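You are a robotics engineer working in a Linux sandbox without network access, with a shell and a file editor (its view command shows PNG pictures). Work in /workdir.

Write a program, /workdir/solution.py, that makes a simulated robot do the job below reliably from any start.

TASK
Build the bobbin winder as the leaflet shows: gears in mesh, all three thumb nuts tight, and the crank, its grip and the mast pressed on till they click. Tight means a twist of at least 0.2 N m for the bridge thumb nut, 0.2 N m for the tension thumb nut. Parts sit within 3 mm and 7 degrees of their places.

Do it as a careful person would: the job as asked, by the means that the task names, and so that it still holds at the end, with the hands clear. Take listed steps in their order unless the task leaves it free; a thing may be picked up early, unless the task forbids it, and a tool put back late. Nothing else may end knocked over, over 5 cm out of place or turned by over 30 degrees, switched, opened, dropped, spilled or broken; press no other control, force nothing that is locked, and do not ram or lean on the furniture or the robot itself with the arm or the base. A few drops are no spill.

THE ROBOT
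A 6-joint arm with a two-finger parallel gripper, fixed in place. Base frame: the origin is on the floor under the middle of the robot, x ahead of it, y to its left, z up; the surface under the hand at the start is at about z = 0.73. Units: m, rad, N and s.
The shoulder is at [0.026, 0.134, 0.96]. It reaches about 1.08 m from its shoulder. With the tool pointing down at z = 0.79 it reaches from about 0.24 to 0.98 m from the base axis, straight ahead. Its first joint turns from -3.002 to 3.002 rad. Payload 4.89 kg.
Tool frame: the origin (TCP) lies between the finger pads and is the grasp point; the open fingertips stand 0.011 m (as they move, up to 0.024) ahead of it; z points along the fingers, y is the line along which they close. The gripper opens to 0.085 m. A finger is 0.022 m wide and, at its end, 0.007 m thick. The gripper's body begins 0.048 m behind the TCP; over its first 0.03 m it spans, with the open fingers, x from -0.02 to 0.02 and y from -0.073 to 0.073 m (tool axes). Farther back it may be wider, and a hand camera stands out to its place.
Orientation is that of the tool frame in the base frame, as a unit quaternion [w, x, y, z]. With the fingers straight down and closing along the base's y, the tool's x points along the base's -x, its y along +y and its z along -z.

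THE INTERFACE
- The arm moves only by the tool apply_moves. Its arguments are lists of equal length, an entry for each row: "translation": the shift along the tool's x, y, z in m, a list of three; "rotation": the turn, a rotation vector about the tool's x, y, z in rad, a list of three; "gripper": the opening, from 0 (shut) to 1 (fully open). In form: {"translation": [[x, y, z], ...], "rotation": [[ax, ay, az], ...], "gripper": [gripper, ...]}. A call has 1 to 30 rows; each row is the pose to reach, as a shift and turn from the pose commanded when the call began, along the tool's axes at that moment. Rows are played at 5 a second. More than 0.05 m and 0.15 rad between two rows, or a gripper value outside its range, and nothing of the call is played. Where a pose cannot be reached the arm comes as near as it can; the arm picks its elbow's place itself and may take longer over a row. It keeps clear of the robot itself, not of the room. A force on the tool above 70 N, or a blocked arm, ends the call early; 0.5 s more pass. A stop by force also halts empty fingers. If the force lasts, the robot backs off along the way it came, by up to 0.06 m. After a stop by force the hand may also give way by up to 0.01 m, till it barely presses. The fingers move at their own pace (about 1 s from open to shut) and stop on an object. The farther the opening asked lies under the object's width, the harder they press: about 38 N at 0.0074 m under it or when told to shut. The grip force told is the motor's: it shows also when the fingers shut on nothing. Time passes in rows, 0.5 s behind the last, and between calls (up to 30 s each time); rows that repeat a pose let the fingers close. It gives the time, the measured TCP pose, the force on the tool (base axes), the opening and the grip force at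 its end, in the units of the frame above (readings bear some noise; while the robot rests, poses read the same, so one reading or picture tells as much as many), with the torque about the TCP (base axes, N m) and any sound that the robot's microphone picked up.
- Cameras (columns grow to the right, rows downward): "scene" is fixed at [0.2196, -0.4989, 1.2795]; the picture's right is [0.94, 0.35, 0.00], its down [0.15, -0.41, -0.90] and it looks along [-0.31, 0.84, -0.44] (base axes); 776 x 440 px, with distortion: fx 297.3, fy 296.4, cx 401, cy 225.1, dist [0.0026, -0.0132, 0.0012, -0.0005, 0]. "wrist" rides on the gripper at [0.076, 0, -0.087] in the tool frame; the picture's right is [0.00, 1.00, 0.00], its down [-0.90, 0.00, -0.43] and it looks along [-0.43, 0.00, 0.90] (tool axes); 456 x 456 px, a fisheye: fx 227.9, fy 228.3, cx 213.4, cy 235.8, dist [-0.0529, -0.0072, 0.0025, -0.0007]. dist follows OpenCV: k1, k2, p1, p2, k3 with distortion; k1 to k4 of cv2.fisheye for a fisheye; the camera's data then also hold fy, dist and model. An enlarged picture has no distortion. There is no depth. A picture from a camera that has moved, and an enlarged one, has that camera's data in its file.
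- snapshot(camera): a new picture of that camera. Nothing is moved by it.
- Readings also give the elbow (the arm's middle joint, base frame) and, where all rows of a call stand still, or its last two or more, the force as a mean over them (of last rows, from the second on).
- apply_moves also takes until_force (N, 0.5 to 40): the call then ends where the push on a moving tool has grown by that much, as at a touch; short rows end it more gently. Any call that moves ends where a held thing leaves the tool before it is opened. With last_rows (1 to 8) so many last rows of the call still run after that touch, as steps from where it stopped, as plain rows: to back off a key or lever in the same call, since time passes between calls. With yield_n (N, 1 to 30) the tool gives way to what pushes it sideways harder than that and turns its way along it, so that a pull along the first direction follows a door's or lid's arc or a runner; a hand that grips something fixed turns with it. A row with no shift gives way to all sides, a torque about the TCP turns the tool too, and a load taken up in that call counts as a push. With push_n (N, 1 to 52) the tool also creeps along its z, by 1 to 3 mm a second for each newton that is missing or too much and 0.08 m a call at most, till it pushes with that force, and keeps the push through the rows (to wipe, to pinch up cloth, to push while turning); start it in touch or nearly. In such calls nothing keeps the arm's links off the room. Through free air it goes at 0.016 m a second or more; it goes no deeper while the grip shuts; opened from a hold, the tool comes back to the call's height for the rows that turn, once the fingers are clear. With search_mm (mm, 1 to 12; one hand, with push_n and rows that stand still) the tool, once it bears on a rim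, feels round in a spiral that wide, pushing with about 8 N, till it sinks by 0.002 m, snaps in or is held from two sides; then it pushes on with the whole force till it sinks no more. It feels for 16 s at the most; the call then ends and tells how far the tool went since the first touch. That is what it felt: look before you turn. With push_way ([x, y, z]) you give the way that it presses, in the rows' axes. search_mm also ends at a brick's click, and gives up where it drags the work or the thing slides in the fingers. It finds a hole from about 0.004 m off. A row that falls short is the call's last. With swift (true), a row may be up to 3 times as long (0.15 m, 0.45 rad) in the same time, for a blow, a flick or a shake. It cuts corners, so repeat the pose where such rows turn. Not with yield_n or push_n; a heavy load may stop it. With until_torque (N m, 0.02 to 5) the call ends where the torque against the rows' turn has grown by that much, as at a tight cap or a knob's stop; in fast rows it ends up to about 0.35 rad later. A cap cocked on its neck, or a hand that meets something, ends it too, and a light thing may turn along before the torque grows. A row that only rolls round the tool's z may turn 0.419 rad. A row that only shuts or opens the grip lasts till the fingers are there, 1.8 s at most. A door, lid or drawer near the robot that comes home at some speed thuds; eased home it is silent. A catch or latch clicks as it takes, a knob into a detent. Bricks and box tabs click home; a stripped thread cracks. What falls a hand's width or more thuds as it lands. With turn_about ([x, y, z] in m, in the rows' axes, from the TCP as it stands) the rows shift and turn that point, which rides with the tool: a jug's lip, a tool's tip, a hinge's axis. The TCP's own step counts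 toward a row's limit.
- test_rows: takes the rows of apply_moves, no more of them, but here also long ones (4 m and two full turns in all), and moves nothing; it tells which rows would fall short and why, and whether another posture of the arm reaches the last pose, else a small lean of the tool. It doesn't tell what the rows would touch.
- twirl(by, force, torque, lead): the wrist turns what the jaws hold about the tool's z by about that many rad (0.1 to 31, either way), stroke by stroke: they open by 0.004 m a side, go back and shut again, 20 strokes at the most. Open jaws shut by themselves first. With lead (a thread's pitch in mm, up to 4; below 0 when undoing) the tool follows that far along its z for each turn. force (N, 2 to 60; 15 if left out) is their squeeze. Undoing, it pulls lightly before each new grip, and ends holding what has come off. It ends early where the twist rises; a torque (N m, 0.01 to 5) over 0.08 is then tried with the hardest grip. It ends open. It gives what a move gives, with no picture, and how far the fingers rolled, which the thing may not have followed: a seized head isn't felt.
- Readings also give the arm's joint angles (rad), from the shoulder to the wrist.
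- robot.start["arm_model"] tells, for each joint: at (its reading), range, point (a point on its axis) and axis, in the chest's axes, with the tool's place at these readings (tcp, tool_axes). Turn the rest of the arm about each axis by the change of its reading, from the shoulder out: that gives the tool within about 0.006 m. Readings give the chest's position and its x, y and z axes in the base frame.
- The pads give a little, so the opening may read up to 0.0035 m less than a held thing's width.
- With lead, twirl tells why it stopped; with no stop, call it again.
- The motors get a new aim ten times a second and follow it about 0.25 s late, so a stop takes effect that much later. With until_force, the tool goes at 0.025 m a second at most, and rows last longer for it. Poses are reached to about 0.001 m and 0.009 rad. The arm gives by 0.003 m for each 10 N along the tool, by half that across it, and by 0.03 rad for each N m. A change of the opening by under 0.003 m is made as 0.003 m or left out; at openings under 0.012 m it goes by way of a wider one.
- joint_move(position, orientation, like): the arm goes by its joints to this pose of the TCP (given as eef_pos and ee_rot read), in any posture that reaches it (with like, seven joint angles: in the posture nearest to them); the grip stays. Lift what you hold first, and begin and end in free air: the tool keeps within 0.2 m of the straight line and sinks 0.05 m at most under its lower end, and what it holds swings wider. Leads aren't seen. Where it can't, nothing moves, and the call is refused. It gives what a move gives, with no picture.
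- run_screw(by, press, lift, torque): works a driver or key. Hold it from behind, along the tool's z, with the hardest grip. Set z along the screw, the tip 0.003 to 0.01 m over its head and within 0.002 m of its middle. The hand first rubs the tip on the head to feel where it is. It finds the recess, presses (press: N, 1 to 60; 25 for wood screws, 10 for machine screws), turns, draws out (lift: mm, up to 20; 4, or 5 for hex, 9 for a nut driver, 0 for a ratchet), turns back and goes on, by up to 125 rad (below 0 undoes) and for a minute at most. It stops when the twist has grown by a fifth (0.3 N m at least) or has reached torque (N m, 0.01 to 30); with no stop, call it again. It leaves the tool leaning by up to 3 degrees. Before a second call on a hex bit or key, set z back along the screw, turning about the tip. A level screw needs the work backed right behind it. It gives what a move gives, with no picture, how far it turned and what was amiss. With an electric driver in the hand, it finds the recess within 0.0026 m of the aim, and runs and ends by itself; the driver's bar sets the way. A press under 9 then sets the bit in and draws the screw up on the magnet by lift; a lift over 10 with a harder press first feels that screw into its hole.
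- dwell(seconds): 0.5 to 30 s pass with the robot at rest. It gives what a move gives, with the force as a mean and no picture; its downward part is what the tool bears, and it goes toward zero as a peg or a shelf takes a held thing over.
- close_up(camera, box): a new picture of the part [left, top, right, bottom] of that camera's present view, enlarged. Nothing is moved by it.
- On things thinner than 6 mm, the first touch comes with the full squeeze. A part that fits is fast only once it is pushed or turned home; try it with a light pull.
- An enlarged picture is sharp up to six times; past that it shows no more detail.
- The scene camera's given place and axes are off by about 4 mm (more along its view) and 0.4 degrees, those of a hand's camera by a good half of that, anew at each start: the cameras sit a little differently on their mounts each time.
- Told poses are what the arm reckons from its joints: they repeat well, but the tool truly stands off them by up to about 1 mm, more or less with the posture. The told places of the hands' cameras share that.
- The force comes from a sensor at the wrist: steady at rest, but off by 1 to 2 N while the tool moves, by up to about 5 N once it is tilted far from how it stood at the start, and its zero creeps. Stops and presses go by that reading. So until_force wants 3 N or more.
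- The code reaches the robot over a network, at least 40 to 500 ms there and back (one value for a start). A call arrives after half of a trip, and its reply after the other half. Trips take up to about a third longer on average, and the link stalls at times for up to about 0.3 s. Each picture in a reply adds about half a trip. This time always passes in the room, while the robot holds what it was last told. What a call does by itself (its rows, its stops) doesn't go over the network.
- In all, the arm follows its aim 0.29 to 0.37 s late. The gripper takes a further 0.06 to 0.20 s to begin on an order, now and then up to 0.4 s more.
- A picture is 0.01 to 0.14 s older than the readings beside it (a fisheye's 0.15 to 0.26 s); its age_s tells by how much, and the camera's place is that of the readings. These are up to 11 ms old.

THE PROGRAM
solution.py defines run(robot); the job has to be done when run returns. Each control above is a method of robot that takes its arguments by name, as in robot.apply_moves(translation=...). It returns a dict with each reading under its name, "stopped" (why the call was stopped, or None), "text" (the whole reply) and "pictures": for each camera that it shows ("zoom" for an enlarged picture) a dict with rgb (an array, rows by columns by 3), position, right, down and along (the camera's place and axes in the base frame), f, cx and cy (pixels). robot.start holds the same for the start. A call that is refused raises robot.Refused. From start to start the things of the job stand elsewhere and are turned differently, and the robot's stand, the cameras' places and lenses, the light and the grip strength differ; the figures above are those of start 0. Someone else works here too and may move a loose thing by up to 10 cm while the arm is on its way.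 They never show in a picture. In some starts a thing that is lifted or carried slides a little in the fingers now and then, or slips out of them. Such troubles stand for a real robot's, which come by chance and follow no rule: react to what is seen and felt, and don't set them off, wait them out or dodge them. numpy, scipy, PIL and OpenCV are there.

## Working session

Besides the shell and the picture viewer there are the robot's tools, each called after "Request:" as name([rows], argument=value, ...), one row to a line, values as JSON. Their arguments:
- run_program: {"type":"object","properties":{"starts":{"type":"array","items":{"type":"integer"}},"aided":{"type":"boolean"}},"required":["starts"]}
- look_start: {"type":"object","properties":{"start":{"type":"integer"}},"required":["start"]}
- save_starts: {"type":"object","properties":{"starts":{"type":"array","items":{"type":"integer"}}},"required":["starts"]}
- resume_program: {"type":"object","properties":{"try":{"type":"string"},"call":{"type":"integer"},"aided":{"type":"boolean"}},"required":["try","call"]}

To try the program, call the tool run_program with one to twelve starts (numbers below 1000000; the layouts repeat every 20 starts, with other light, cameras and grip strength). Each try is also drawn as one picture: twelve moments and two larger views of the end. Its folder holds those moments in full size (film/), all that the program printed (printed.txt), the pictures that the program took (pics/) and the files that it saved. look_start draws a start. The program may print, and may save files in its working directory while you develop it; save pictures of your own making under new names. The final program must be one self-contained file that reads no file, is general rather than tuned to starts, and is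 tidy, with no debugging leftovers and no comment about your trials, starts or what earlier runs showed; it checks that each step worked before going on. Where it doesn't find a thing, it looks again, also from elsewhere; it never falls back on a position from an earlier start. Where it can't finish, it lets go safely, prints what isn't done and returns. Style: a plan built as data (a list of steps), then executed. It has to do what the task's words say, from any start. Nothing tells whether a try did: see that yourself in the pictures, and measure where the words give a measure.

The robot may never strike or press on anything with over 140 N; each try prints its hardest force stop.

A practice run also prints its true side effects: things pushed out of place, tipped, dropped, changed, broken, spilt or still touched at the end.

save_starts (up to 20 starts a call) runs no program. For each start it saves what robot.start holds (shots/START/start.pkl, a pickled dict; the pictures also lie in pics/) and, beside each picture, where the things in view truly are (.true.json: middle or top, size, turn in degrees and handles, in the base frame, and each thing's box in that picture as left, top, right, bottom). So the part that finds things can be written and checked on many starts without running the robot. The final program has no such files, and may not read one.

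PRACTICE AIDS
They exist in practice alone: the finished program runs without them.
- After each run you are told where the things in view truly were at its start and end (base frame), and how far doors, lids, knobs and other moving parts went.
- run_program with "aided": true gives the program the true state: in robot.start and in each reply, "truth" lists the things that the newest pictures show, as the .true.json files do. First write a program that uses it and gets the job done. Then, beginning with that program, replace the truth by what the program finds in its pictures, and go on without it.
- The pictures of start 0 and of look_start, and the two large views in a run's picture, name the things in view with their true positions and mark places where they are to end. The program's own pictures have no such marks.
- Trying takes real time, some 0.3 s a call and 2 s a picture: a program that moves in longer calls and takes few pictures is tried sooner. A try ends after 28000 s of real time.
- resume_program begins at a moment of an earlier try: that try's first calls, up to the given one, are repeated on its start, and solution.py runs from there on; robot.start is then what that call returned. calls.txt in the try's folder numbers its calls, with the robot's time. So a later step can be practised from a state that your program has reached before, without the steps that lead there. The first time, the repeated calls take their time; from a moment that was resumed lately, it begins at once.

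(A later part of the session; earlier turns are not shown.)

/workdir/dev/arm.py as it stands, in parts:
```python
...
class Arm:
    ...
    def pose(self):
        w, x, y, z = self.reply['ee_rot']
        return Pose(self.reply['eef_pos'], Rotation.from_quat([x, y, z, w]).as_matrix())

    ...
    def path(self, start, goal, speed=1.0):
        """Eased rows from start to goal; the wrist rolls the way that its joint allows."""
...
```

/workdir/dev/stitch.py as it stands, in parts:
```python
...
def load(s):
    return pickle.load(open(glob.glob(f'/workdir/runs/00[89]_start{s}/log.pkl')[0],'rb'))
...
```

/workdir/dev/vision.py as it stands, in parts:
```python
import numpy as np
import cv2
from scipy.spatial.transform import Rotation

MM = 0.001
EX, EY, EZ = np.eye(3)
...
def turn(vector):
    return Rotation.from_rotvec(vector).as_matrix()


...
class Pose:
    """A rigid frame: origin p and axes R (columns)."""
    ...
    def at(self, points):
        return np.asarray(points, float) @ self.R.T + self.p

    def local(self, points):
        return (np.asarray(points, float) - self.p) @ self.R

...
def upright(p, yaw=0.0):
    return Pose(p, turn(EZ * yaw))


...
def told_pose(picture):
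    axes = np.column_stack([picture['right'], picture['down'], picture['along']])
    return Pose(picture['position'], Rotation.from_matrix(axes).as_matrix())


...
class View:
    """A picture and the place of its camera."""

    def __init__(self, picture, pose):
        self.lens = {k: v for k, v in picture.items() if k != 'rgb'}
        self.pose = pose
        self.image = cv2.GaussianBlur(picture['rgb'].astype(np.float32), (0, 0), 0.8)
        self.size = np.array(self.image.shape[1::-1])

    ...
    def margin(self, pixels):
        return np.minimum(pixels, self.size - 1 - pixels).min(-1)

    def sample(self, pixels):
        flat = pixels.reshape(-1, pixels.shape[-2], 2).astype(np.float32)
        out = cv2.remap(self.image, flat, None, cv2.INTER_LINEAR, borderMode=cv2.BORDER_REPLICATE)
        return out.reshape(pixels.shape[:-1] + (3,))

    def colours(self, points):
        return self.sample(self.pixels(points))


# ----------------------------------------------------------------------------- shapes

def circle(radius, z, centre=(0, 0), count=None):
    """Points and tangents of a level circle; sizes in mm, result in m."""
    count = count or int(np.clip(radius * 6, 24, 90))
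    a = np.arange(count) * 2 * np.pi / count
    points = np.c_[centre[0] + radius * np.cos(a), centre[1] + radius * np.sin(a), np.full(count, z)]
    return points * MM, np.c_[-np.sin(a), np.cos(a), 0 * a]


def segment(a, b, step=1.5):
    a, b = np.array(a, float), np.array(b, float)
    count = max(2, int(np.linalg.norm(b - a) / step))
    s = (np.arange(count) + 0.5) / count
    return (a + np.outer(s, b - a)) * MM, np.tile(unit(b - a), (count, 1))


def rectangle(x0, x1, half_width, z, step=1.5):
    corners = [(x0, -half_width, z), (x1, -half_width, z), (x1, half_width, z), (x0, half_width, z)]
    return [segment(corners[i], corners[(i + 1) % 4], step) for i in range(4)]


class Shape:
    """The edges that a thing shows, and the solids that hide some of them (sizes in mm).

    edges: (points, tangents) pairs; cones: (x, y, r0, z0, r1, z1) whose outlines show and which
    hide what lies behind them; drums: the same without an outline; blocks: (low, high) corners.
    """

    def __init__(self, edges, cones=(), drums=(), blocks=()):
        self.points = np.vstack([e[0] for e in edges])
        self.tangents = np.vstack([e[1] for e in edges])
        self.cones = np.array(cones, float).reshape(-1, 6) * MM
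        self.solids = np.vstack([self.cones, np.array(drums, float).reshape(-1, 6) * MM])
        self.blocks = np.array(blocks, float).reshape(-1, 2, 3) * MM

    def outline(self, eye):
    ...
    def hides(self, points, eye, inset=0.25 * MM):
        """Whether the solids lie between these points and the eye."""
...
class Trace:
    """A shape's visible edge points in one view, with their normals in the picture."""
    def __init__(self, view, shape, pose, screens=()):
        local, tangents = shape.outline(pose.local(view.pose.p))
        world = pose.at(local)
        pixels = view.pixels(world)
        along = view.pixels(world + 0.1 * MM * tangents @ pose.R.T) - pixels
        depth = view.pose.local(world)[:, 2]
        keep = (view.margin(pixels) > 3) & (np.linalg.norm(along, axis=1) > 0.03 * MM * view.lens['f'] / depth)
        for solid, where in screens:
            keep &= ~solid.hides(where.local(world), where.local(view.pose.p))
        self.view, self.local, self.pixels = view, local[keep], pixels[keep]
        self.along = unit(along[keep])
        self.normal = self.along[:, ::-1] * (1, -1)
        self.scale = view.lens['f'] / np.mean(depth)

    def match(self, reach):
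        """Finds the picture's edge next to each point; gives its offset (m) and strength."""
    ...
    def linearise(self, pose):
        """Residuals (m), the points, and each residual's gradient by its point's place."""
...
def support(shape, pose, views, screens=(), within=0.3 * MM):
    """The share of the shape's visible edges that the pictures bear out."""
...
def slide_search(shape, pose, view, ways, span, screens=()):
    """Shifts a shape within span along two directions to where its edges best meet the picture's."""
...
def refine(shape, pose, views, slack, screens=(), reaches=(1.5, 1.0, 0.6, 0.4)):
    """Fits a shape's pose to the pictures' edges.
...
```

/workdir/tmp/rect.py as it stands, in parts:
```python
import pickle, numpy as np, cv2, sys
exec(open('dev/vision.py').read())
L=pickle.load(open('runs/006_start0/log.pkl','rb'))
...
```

View /workdir/tmp/a.png

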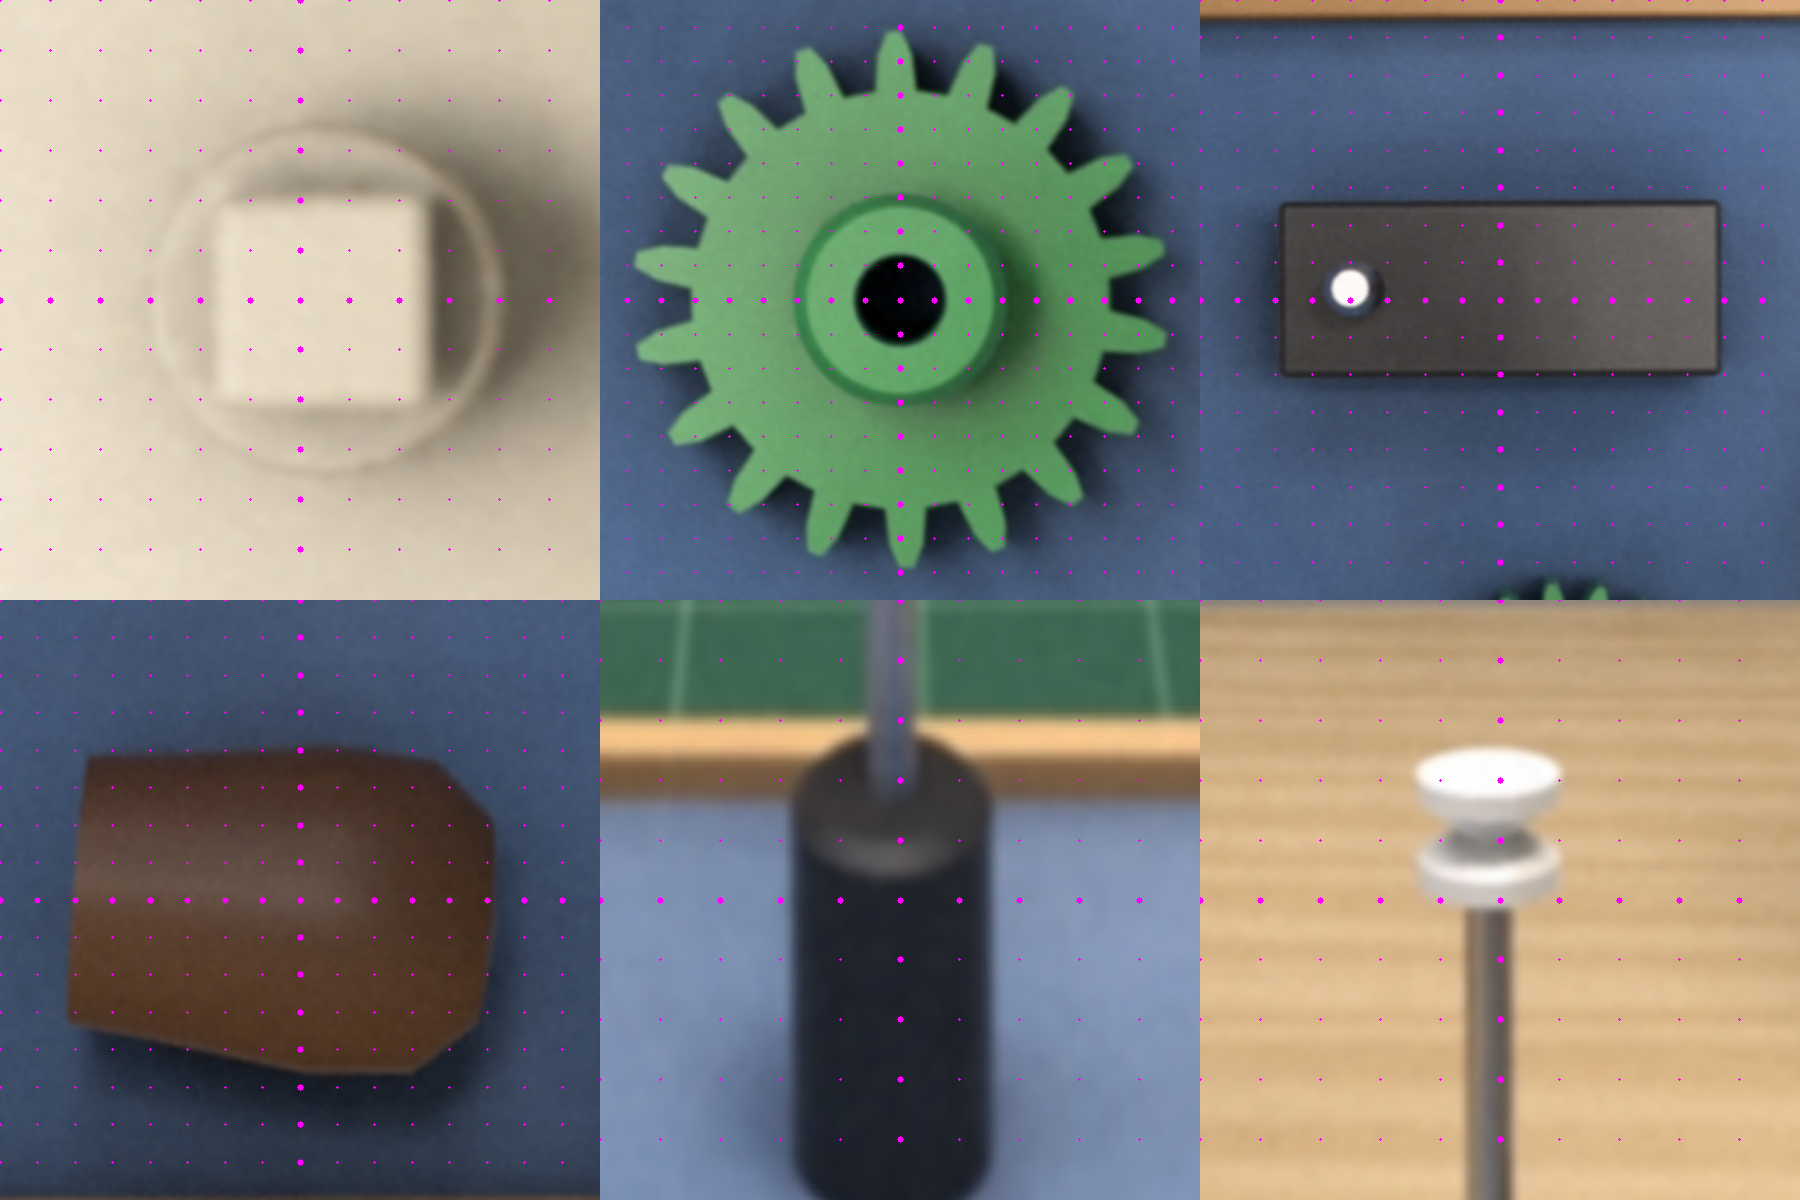

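```bash
cd /workdir; python3 - <<'E'
s=open('dev/vision.py').read()
s=s.replace('''import numpy as np
import cv2
''','''from dataclasses import dataclass

import cv2
import numpy as np
''')
s=s.replace('''    def colours(self, points):
        return self.sample(self.pixels(points))
''','''    def colours(self, points):
        return self.sample(self.pixels(points))


class TopView(View):
    """Pictures from one camera place, joined as a camera looking straight down would see them."""

    def __init__(self, views, centre, half, step, yaw=0.0):
        count = int(2 * half / step)
        self.pose = Pose(views[0].pose.p, turn(EZ * yaw) @ np.diag([1.0, -1.0, -1.0]))
        x, y, depth = self.pose.local(centre)
        self.lens = dict(f=depth / step, cx=count / 2 - x / step, cy=count / 2 - y / step)
        self.size = np.array([count, count])
        ground = self.place(np.dstack(np.meshgrid(np.arange(count), np.arange(count))), centre[2])
        total, weights = 0, 0
        for view in views:
            pixels = view.pixels(ground)
            weight = (np.clip(view.margin(pixels), 0, 25) + 1e-3)[..., None]
            total, weights = total + weight * view.sample(pixels), weights + weight
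        self.image = (total / weights).astype(np.float32)

    def place(self, pixels, z):
        """The points at height z that these pixels show."""
        depth = self.pose.p[2] - z
        flat = (np.asarray(pixels) - (self.lens['cx'], self.lens['cy'])) * depth / self.lens['f']
        return self.pose.at(np.concatenate([flat, np.full(flat.shape[:-1] + (1,), depth)], -1))


@dataclass(frozen=True)
class Colour:
    """Ranges of hue (degrees), saturation and brightness (0 to 1)."""
    hue: tuple = (0, 360)
    saturation: tuple = (0, 1)
    brightness: tuple = (0, 1)

    def mask(self, rgb):
        hsv = cv2.cvtColor(np.atleast_2d(rgb).reshape(-1, 1, 3).astype(np.float32) / 255, cv2.COLOR_RGB2HSV)
        hue, saturation, brightness = hsv.reshape(-1, 3).T
        inside = (((hue - self.hue[0]) % 360 <= self.hue[1] - self.hue[0])
                  & (saturation >= self.saturation[0]) & (saturation <= self.saturation[1])
                  & (brightness >= self.brightness[0]) & (brightness <= self.brightness[1] + 1e-3))
        return inside.reshape(rgb.shape[:-1])
''')
s=s.replace('''class Shape:
    """The edges''','''def teeth(count, z):
    """The outline of a module 2 gear with a tooth along x."""
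    flank = [(count - 2.6, 1.4), (count - 0.3, 1.25), (count + 1.8, 0.55)]
    tooth = [(r, -w) for r, w in flank] + flank[::-1]
    corners = [turn(EZ * 2 * np.pi * i / count) @ (r, w, z) for i in range(count) for r, w in tooth]
    return [segment(corners[i - 1], corners[i], 2.0) for i in range(len(corners))]


def turned(*profile, centre=(0, 0)):
    """The cones between the (radius, z) corners of a turned profile."""
    return [(*centre, *a, *b) for a, b in zip(profile, profile[1:]) if b[1] > a[1]]


class Shape:
    """The edges''')
s=s.replace("count = max(2, int(np.linalg.norm(b - a) / step))","count = max(1, int(np.linalg.norm(b - a) / step))")
s=s.replace("self.scale = view.lens['f'] / np.mean(depth)","self.scale = view.lens['f'] / view.pose.local(pose.at(shape.points.mean(0)))[2]")
open('dev/vision.py','w').write(s)
E
cat > dev/parts.py <<'E'


# ----------------------------------------------------------------------------- the kit

BENCH_Z, TRAY_Z, RIM_Z, PEG_Z, PLATE_Z = 0.730, 0.737, 0.741, 0.745, 0.746

BLUE = Colour((195, 240), (0.18, 1), (0.2, 1))
RED = Colour((-35, 14), (0.2, 1))
PALE = Colour(saturation=(0, 0.22), brightness=(0.3, 1))
IVORY = Colour(saturation=(0, 0.27), brightness=(0.55, 1))
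BLACK = Colour(saturation=(0, 0.45), brightness=(0, 0.45))
GREEN = Colour((95, 146), (0.22, 1))
BRASS = Colour((28, 65), (0.45, 1))
YELLOW = Colour((38, 62), (0.5, 1), (0.45, 1))
ORANGE = Colour((5, 32), (0.62, 1), (0.4, 1))
BROWN = Colour((0, 36), (0.2, 0.8), (0.1, 0.62))


@dataclass(frozen=True, eq=False)
class Kind:
    """What a part looks like and how it is held; its frame stands in the middle of its foot (mm)."""
    name: str
    shape: Shape
    colour: Colour
    skin: list          # lines on its surface that show the colour
    blot: tuple         # the patch of colour seen from above: x and z of its middle, half length, half width
    size: tuple         # half length, half width and height
    hold: tuple         # x and z of the grasp, how far the fingertips pass it, and the width there
    period: float = 0   # the turn after which it looks the same; 0 if it is round
    floors: tuple = (TRAY_Z, BENCH_Z)


def ring_part(name, colour, radius, low, height, bore, hold, chamfer=0.0, **more):
    edges = [circle(radius, low), circle(radius - chamfer, height), circle(bore, height),
             circle(bore, 0)]
    shape = Shape(edges, turned((radius, low), (radius, height - chamfer)),
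                  turned((radius - chamfer, height - 1), (radius - chamfer, height))
                  + turned((radius / 2, 0), (radius / 2, low + 1)))
    skin = [circle((radius + bore) / 2, height)]
    return Kind(name, shape, colour, skin, (0, height, radius, radius), (radius, radius, height), hold, **more)


SQUARE = Shape(rectangle(-5.25, 5.25, 5.25, 50, 0.7)
               + [segment((x, y, 40), (x, y, 50)) for x in (-5.25, 5.25) for y in (-5.25, 5.25)],
               drums=turned((9.2, 28), (9.2, 40)), blocks=[((-5.25, -5.25, 40), (5.25, 5.25, 50))])
LARGE_GEAR = Kind(
    'large gear',
    Shape(teeth(36, 10) + [circle(10.3, 10), circle(9.2, 40)], turned((10.3, 10), (10.3, 27), (9.2, 28.5), (9.2, 40)),
          turned((33, 0), (33, 10)) + turned((6.5, 40), (6.5, 50))),
    IVORY, [circle(25, 10)], (0, 10, 36, 36), (38, 38, 50), (0, 20, 7, 20.6), np.pi / 18)
MIDDLE_GEAR = Kind(
    'middle gear',
    Shape(teeth(18, 10) + [circle(6.6, 22), circle(3.2, 22)], turned((7.5, 10), (7.5, 20.7)),
          turned((15, 0), (15, 10)) + turned((7.5, 20.7), (6.6, 22))),
    GREEN, [circle(12, 10), circle(5, 22)], (0, 10, 17, 17), (20, 20, 22), (0, 16.5, 4, 15), np.pi / 9)
SPINDLE_GEAR = Kind(
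    'spindle gear',
    Shape(teeth(12, 10) + [circle(5.7, 21.5), circle(1.9, 37)],
          turned((7, 10), (7, 17)) + turned((2.7, 21.5), (2.7, 36)),
          turned((9, 0), (9, 10)) + turned((7, 17), (5.7, 19), (5.7, 21.5))),
    BRASS, [circle(8.3, 10), circle(7, 14)], (0, 10, 11, 11), (14, 14, 37), (0, 14.5, 3, 14), np.pi / 6)
SPACER = ring_part('spacer', PALE, 8, 0, 14, 3.4, (0, 9, 5, 16), 0.4)
BRIDGE_HOLES = ((-87, 3.5), (-53, 8), (-23, 8), (31, 11.1), (87, 3.5))
BRIDGE = Kind(
    'bridge',
    Shape(rectangle(-99, 99, 17, 6, 4) + [circle(r, 6, (x, 0)) for x, r in BRIDGE_HOLES],
          blocks=[((-99, -17, 0), (99, 17, 6))]),
    PALE, rectangle(-95, 95, 14, 6, 6), (0, 6, 99, 17), (99, 17, 6), (0, 3, 4, 34), 2 * np.pi, (PEG_Z, TRAY_Z))
BLACK_NUT = ring_part('black thumb nut', BLACK, 13, 4, 14, 3.25, (0, 10, 4, 26), 0.3)
BRASS_NUT = ring_part('brass thumb nut', BRASS, 13, 4, 14, 3.25, (0, 10, 4, 26), 0.3)
THROW = 38
CRANK = Kind(
    'crank',
    Shape(rectangle(-11.5, 47, 11.5, 15) + rectangle(-11.5, 47, 11.5, 0, 3) + [circle(2.4, 27, (THROW, 0), 40)],
          turned((3.4, 15), (3.4, 26), centre=(THROW, 0)), blocks=[((-11.5, -11.5, 0), (47, 11.5, 15))]),
    BLACK, rectangle(-8, 28, 7, 15, 3), (17.75, 15, 29, 11.5), (29.25, 11.5, 27), (4, 9, 5, 23), 2 * np.pi)
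GRIP = Kind(
    'crank grip',
    Shape([circle(8.8, 0), circle(6.7, 27.7), circle(3.7, 0)], turned((8.8, 0), (11, 16), (10.3, 23.7), (6.7, 27.7))),
    BROWN, [circle(9.7, 6), circle(11, 16), circle(8.6, 25.7), circle(4, 27.7)],
    (0, 16, 11, 11), (11, 11, 28), (0, 17, 6, 22))
FELT = ring_part('felt', GREEN, 13, 0, 4, 3.5, (0, 2.5, 3, 26), floors=(PEG_Z, TRAY_Z))
DISC = Kind(
    'tension disc', Shape([circle(14, 4), circle(14, 2.2), circle(3.5, 1.5)], drums=turned((14, 2.2), (14, 3))),
    PALE, [circle(9, 3)], (0, 4, 14, 14), (14, 14, 4), (0, 2.5, 3, 28), floors=(PEG_Z, TRAY_Z))
SPRING = Kind(
    'spring', Shape([circle(6.8, 14.3), circle(5.7, 15), circle(3.5, 15), circle(6.8, 1), circle(3.5, 0)],
                    turned((6.7, 0), (6.7, 14.3))),
    Colour(saturation=(0, 0.25)), [circle(4.6, 15), circle(6.3, 14.8)], (0, 12, 7, 7), (7, 7, 15), (0, 9, 5, 13.6))
HOLDER = Kind(
    'cone holder',
    Shape([circle(27, 0), circle(27, 4), circle(16, 4), circle(12, 32), circle(4.4, 32)],
          turned((27, 0), (27, 4), (16, 4), (12, 32))),
    YELLOW, [circle(22, 4), circle(8, 32)], (0, 4, 27, 27), (27, 27, 32), (0, 22, 6, 28))
CONE = Kind(
    'thread cone',
    Shape([circle(23.9, 5), circle(17.2, 71.5), circle(11.3, 78), circle(6.4, 78)],
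          turned((23, 0), (23.9, 5), (17.2, 71.5), (11.4, 71.5), (11.4, 78))),
    ORANGE, [circle(14.5, 71.5), circle(19.4, 50), circle(21.9, 25)], (0, 45, 21, 21), (24, 24, 78), (0, 58, 8, 39),
    floors=(BENCH_Z, TRAY_Z))
BOBBIN = Kind(
    'bobbin', Shape([circle(10.3, 11.5), circle(3.1, 11.5), circle(10.3, 0.5), circle(3.1, 0)],
                    drums=turned((10.3, 0), (10.3, 1), (4, 1), (4, 10.5), (10.3, 10.5), (10.3, 11.5))),
    PALE, [circle(7, 11.5)], (0, 11.5, 10, 10), (10.3, 10.3, 11.5), (0, 6, 4.5, 20.5))
MAST = Kind(
    'thread mast',
    Shape([circle(8.3, 0), circle(6, 122), circle(6, 111)],
          turned((8.3, 0), (8.3, 26)) + turned((2, 28), (2, 111)),
          turned((8.3, 26), (2, 28)) + turned((6, 111), (6, 113), (3.5, 116.5), (6, 120), (6, 122))),
    PALE, [circle(3, 122)], (0, 120, 6, 6), (8.3, 8.3, 122), (0, 116.5, 8, 12))
E
cat > tmp/col.py <<'E'
import sys; sys.path.insert(0,'dev')
from stitch import load
exec(open('dev/vision.py').read()+open('dev/parts.py').read())
np.set_printoptions(precision=2, suppress=True, linewidth=170)
K={'large gear':LARGE_GEAR,'middle gear':MIDDLE_GEAR,'spindle gear':SPINDLE_GEAR,'bridge spacer':SPACER,'gear bridge':BRIDGE,'bare steel bobbin':BOBBIN,'tension disc':DISC,'tension felt':FELT,'tension spring':SPRING,'cone holder':HOLDER,'small thread cone':CONE,'bridge thumb nut':BLACK_NUT,'crank':CRANK,'crank grip':GRIP,'tension thumb nut':BRASS_NUT,'thread mast':MAST}
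out={}; sup={}
for s in range(19):
    L=load(s)
    for e in (L[1],L[3]):
        vs=[View(z,told_pose(z)) for z in e[4]]; c=vs[0].pose.p*[1,1,0]+[0,0,.745]
        T=TopView(vs,c,0.22,0.0006,np.pi/4)
        for t in e[3]:
            k=K.get(t['name'])
            if k is None or t['tilt']>5: continue
            P=upright([*t['centre'][:2],t['foot_top_z'][0]],np.radians(t['yaw']))
            if k is CRANK: P=P@Pose([-.01775,0,0])
            if np.abs(T.pose.local(P.p)[:2]).max()>0.18: continue
            best=None
            for dy in ((0,k.period/2) if k.period else (0,)):
                Q=slide_search(k.shape,P@upright((0,0,0),dy),T,(EX,EY),0.008); Q=refine(k.shape,Q,[T],np.array([.003,.003,.002,1e-6,1e-6,.05 if k.period else 1e-6]))
                sp=support(k.shape,Q,[T])
                if best is None or sp>best[0]: best=(sp,Q,dy)
            sp,Q,dy=best
            pts=np.vstack([x[0] for x in k.skin]); pts=pts[~k.shape.hides(pts,Q.local(T.pose.p))]
            rgb=T.colours(Q.at(pts))
            hsv=cv2.cvtColor(rgb/255,cv2.COLOR_RGB2HSV) if rgb.ndim==3 else cv2.cvtColor(rgb[None]/255,cv2.COLOR_RGB2HSV)[0]
            out.setdefault(k.name,[]).append(np.r_[np.median(hsv.reshape(-1,3),0),k.colour.mask(rgb).mean(),sp,dy>0])
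for n,v in out.items():
    v=np.array(v); print(f'{n:16s}',len(v),'min',v.min(0),'med',np.median(v,0),'max',v.max(0))
E
time python3 tmp/col.py
```

```text
large gear       19 min [28.25  0.05  0.62  0.    0.76  0.  ] med [42.9   0.15  0.77  1.    0.81  0.  ] max [85.    0.31  0.91  1.    0.84  0.  ]
middle gear      19 min [97.35  0.28  0.47  0.98  0.71  1.  ] med [126.23   0.35   0.57   1.     0.9    1.  ] max [142.4    0.43   0.74   1.     0.94   1.  ]
spindle gear     19 min [34.14  0.6   0.38  0.93  0.59  0.  ] med [39.06  0.67  0.55  1.    0.85  0.  ] max [43.2   0.74  0.72  1.    0.88  0.  ]
spacer           38 min [15.48  0.    0.73  0.74  0.6   0.  ] med [132.05   0.01   0.96   1.     0.7    0.  ] max [256.93   0.22   1.     1.     0.83   0.  ]
bridge           19 min [18.36  0.    0.9   1.    0.89  0.  ] med [177.62   0.     1.     1.     0.92   0.  ] max [231.93   0.14   1.     1.     0.95   0.  ]
black thumb nut  35 min [13.74  0.    0.15  0.    0.46  0.  ] med [114.84   0.06   0.29   1.     0.69   0.  ] max [349.45   0.24   0.48   1.     0.87   0.  ]
bobbin           18 min [17.2   0.    0.63  1.    0.82  0.  ] med [214.88   0.02   0.97   1.     0.91   0.  ] max [330.99   0.12   1.     1.     0.97   0.  ]
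tension disc     38 min [11.87  0.    0.61  0.7   0.47  0.  ] med [161.     0.02   0.88   1.     0.75   0.  ] max [320.12   0.2    0.99   1.     0.88   0.  ]
felt             19 min [106.05   0.41   0.39   1.     0.56   0.  ] med [126.4    0.44   0.49   1.     0.63   0.  ] max [137.02   0.48   0.61   1.     0.69   0.  ]
spring           18 min [16.58  0.03  0.33  0.69  0.58  0.  ] med [220.59   0.06   0.45   1.     0.73   0.  ] max [260.33   0.17   0.69   1.     0.88   0.  ]
cone holder      19 min [36.58  0.51  0.69  0.4   0.74  0.  ] med [44.25  0.59  0.85  1.    0.91  0.  ] max [48.88  0.72  1.    1.    0.94  0.  ]
thread cone      12 min [16.42  0.77  0.47  0.66  0.79  0.  ] med [18.22  0.8   0.59  0.79  0.85  0.  ] max [18.93  0.86  0.7   0.89  0.89  0.  ]
real	0m19.097s
user	0m18.628s
sys	0m1.120s
```

```bash
cd /workdir; cat > tmp/wb.py <<'E'
import sys; sys.path.insert(0,'dev')
from stitch import load
exec(open('dev/vision.py').read()+open('dev/parts.py').read())
np.set_printoptions(precision=2, suppress=True, linewidth=170)
for s in range(19):
    L=load(s); pic=L[0][2]; T=TopView([View(pic,told_pose(pic))],np.array([.45,.45,.735]),0.6,0.003,np.pi/4)
    m=cv2.erode(Colour((190,250),(0.12,1),(0.2,1)).mask(T.image).astype('u1'),np.ones((5,5)))>0
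    b=np.median(T.image[m],0)
    m2=cv2.erode(Colour((20,60),(0.15,.6),(0.55,1)).mask(T.image).astype('u1'),np.ones((5,5)))>0
    w=np.median(T.image[m2],0)
    t=[t for t in L[0][3]+L[1][3] if t['name']=='large gear'][0]
    vs=[View(z,told_pose(z)) for z in L[1][4]]; T2=TopView(vs,vs[0].pose.p*[1,1,0]+[0,0,.745],0.22,0.001)
    g=np.median(T2.colours(Pose([*t['centre'][:2],.737]).at(circle(25,10)[0])).reshape(-1,3),0)
    b2=np.median(T2.image[BLUE.mask(T2.image)],0)
    print(s,m.sum(),b,b/b[1],w/w[1],g/g[1],(g/g[1])/(b/b[1]),b2, round(g[1]/b2[1],2))
E
python3 tmp/wb.py
```

```text
0 8507 [113.78 138.29 175.96] [0.82 1.   1.27] [1.17 1.   0.77] [1.07 1.   0.89] [1.3 1.  0.7] [ 84.35 105.37 140.4 ] 2.04
1 10394 [ 67.85  89.06 127.05] [0.76 1.   1.43] [1.09 1.   0.83] [0.98 1.   0.95] [1.29 1.   0.67] [ 52.19  72.86 105.58] 2.17
2 8114 [ 91.13 111.34 143.75] [0.82 1.   1.29] [1.19 1.   0.77] [1.07 1.   0.87] [1.31 1.   0.67] [ 62.75  78.54 103.18] 2.17
3 9161 [ 99.1  124.52 168.59] [0.8  1.   1.35] [1.16 1.   0.82] [1.04 1.   0.93] [1.3  1.   0.69] [ 71.75  92.34 131.21] 2.1
4 8598 [ 98.08 118.67 154.65] [0.83 1.   1.3 ] [1.19 1.   0.77] [1.08 1.   0.88] [1.31 1.   0.67] [ 63.05  78.02 103.62] 2.11
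5 8537 [100.09 123.85 161.85] [0.81 1.   1.31] [1.17 1.   0.8 ] [1.05 1.   0.89] [1.3  1.   0.68] [ 72.81  92.54 125.07] 2.03
6 8731 [117.82 146.53 186.78] [0.8  1.   1.27] [1.14 1.   0.77] [1.04 1.   0.88] [1.29 1.   0.69] [ 85.64 108.84 142.92] 1.94
7 8547 [102.21 126.96 164.15] [0.81 1.   1.29] [1.17 1.   0.79] [1.06 1.   0.89] [1.31 1.   0.69] [ 72.04  91.5  123.02] 2.0
8 8816 [ 89.74 115.44 154.33] [0.78 1.   1.34] [1.14 1.   0.79] [1.03 1.   0.9 ] [1.32 1.   0.67] [ 67.82  88.21 118.96] 2.22
9 8810 [103.42 131.4  166.04] [0.79 1.   1.26] [1.14 1.   0.78] [1.03 1.   0.88] [1.3 1.  0.7] [ 81.52 105.84 139.92] 1.75
10 7566 [128.07 149.7  180.63] [0.86 1.   1.21] [1.2  1.   0.74] [1.09 1.   0.84] [1.28 1.   0.7 ] [ 84.46 101.17 126.65] 1.97
11 9448 [ 92.98 118.47 165.91] [0.78 1.   1.4 ] [1.13 1.   0.83] [1.02 1.   0.95] [1.3  1.   0.68] [ 63.5   84.08 122.23] 2.05
12 8795 [110.82 140.13 184.07] [0.79 1.   1.31] [1.14 1.   0.81] [1.02 1.   0.91] [1.3  1.   0.69] [ 75.14  97.5  134.16] 1.83
13 9665 [103.77 130.42 175.44] [0.8  1.   1.35] [1.14 1.   0.83] [1.02 1.   0.94] [1.28 1.   0.7 ] [ 81.46 106.63 149.86] 1.9
14 8895 [ 98.02 124.58 160.02] [0.79 1.   1.28] [1.14 1.   0.78] [1.03 1.   0.89] [1.31 1.   0.69] [ 62.87  82.61 111.73] 2.08
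15 7143 [105.6  115.16 138.66] [0.92 1.   1.2 ] [1.33 1.   0.72] [1.2  1.   0.82] [1.31 1.   0.68] [ 78.76  86.97 107.85] 2.05
16 8727 [102.15 127.09 164.9 ] [0.8 1.  1.3] [1.18 1.   0.76] [1.06 1.   0.89] [1.32 1.   0.69] [ 76.37  96.58 128.55] 2.01
17 8276 [104.93 134.49 170.97] [0.78 1.   1.27] [1.12 1.   0.77] [1.02 1.   0.88] [1.3  1.   0.69] [ 90.4 117.8 154.5] 1.79
18 10431 [ 76.02  99.36 141.11] [0.77 1.   1.42] [1.1  1.   0.82] [0.99 1.   0.95] [1.29 1.   0.67] [ 61.14  83.97 120.75] 2.23
```

```bash
cd /workdir; python3 - <<'E'
s=open('dev/vision.py').read()
s=s.replace('''    def __init__(self, picture, pose):
        self.lens = {k: v for k, v in picture.items() if k != 'rgb'}
        self.pose = pose
        self.image = cv2.GaussianBlur(picture['rgb'].astype(np.float32), (0, 0), 0.8)
''','''    def __init__(self, picture, pose, balance=(1, 1, 1)):
        self.lens = {k: v for k, v in picture.items() if k != 'rgb'}
        self.pose = pose
        image = np.minimum(picture['rgb'] * np.array(balance), 255 * min(1, *balance))
        self.image = cv2.GaussianBlur(image.astype(np.float32), (0, 0), 0.8)
''')
open('dev/vision.py','w').write(s)
s=open('dev/parts.py').read()
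s=s.replace("    floors: tuple = (TRAY_Z, BENCH_Z)\n","    raised: float = 0   # how far its rests lift it off a tray's floor\n")
s=s.replace(", floors=(PEG_Z, TRAY_Z))",", raised=8)").replace("2 * np.pi, (PEG_Z, TRAY_Z))","2 * np.pi, 8)").replace(",\n    floors=(BENCH_Z, TRAY_Z))",")")
s=s.replace("BENCH_Z, TRAY_Z, RIM_Z, PEG_Z, PLATE_Z = 0.730, 0.737, 0.741, 0.745, 0.746","BENCH_Z, TRAY_Z, RIM_Z, PLATE_Z = 0.730, 0.737, 0.741, 0.746")
s+='''
POSTS = {  # x, y, height, radius and the radius of the flat tip
    'right stud': (126, 0, 37, 3, 2), 'large': (70, 0, 26, 3, 1.8), 'middle': (16, 0, 20, 3, 1.8),
    'spindle': (-14, 0, 17, 3, 1.8), 'left stud': (-48, 0, 37, 3, 2), 'mast': (-54, 50, 16, 3.4, 2.3),
    'cone': (-114, 32, 28, 4.1, 2.9), 'tension': (-102, -40, 54, 3, 2)}
PLATE = (150, 68)
BASE = Shape(
    rectangle(-PLATE[0], PLATE[0], PLATE[1], -1, 4)
    + [circle(tip, height, (x, y), 36) for x, y, height, _, tip in POSTS.values()]
    + [circle(7.7, 0.5, POSTS[name][:2]) for name in ('large', 'middle', 'spindle')],
    drums=[(x, y, radius, 0, radius, height - 1) for x, y, height, radius, _ in POSTS.values()])
'''
open('dev/parts.py','w').write(s)
E
cat > tmp/ov.py <<'E'
import sys; sys.path.insert(0,'dev')
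from stitch import load
exec(open('dev/vision.py').read()+open('dev/parts.py').read())
np.set_printoptions(precision=3, suppress=True, linewidth=170)
ims=[]
for s in (0,1,4,10,15,17):
    L=load(s); pic=L[0][2]; T=TopView([View(pic,told_pose(pic))],np.array([.45,.45,.735]),0.7,0.003,-np.pi/4)
    b=np.median(T.image[cv2.erode(BLUE.mask(T.image).astype('u1'),np.ones((5,5)))>0],0)
    bal=np.array([94,120,163])/b
    T=TopView([View(pic,told_pose(pic),bal)],np.array([.45,.45,.735]),0.7,0.0025,-np.pi/4)
    im=T.image.copy()
    out=im*0.3
    for c,col in ((BLUE,(0,0,255)),(Colour((-40,14),(0.13,1),(0.12,1)),(255,0,0)),(Colour(saturation=(0,.13),brightness=(.6,1)),(255,255,255))):
        out[c.mask(im)]=col
    ims.append(np.hstack([im,out])[130:430])
cv2.imwrite('tmp/a.png',np.vstack(ims[:4]).astype('u1')[...,::-1])
# plate size from calibrated close views
import pickle
for run in ('011_start0',):
    log,_=pickle.load(open(f'runs/{run}/log.pkl','rb')); x,p,yaw=pickle.load(open(f'tmp/cal_{run}.pkl','rb'))
    E=Pose(np.array([-0.02,-1.17,2.40])*MM, turn(np.array([-5.98,3.9,-0.23])*1e-3))
    vs=[View(l[4],told_pose(l[4])@E) for l in log]
    B=upright([p[0],p[1],.746],yaw)@Pose([-.07,0,0]); print(B.p,np.degrees(yaw))
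    for z in (0,-1,-2):
      for i,seg in enumerate(rectangle(-150,150,68,z,4)):
        r=[]
        for v in vs:
            t=Trace(v,Shape([seg]),B)
            if len(t.local)>8:
                t.match(.002); res,w,g=t.linearise(B); out=B.R@np.cross(seg[1][0],EZ); r.append(np.median(res/(g@out))/MM)
        print(z,i,np.round(r,1))
E
python3 tmp/ov.py
```

```text
[0.403 0.361 0.746] 82.11091382047573
0 0 [-1.2 -1.3 -1.2 -1.1 -1.1 -1.2 -0.5 -0.6 -1.4 -1.2 -1.  -0.7 -0.3]
0 1 [-0.5 -0.  -0.3 -0.1 -0.2  0. ]
0 2 [-0.4 -0.8 -0.7 -1.  -0.9 -1.2 -1.  -1.  -0.5 -0.5 -1.  -0.9]
0 3 [ 0.8  0.4 -0.7  0.6  0.2  0.9]
-1 0 [-0.7 -0.9 -0.7 -0.7 -0.7 -0.8 -0.4 -0.5 -1.  -0.8 -0.6 -0.5 -0.2]
-1 1 [ 0.1  0.2 -0.1  0.2 -0.1  0.1]
-1 2 [-0.4 -0.6 -0.5 -0.7 -0.6 -0.7 -0.6 -0.5 -0.4 -0.4 -0.7 -0.6]
-1 3 [ 1.1  1.  -0.3  1.2  1.2  1.7]
-2 0 [-0.3 -0.4 -0.2 -0.4 -0.3 -0.4 -0.1 -0.4 -0.5 -0.3 -0.1 -0.3  0.1]
-2 1 [-2.3 -2.3 -2.4 -0.4  0.2 -0.2]
-2 2 [-0.3 -0.3 -0.3 -0.3 -0.4 -0.3 -0.1  0.  -0.3 -0.3 -0.4 -0.3]
-2 3 [-0.1  1.7  0.   1.9  1.8  2.6]
```

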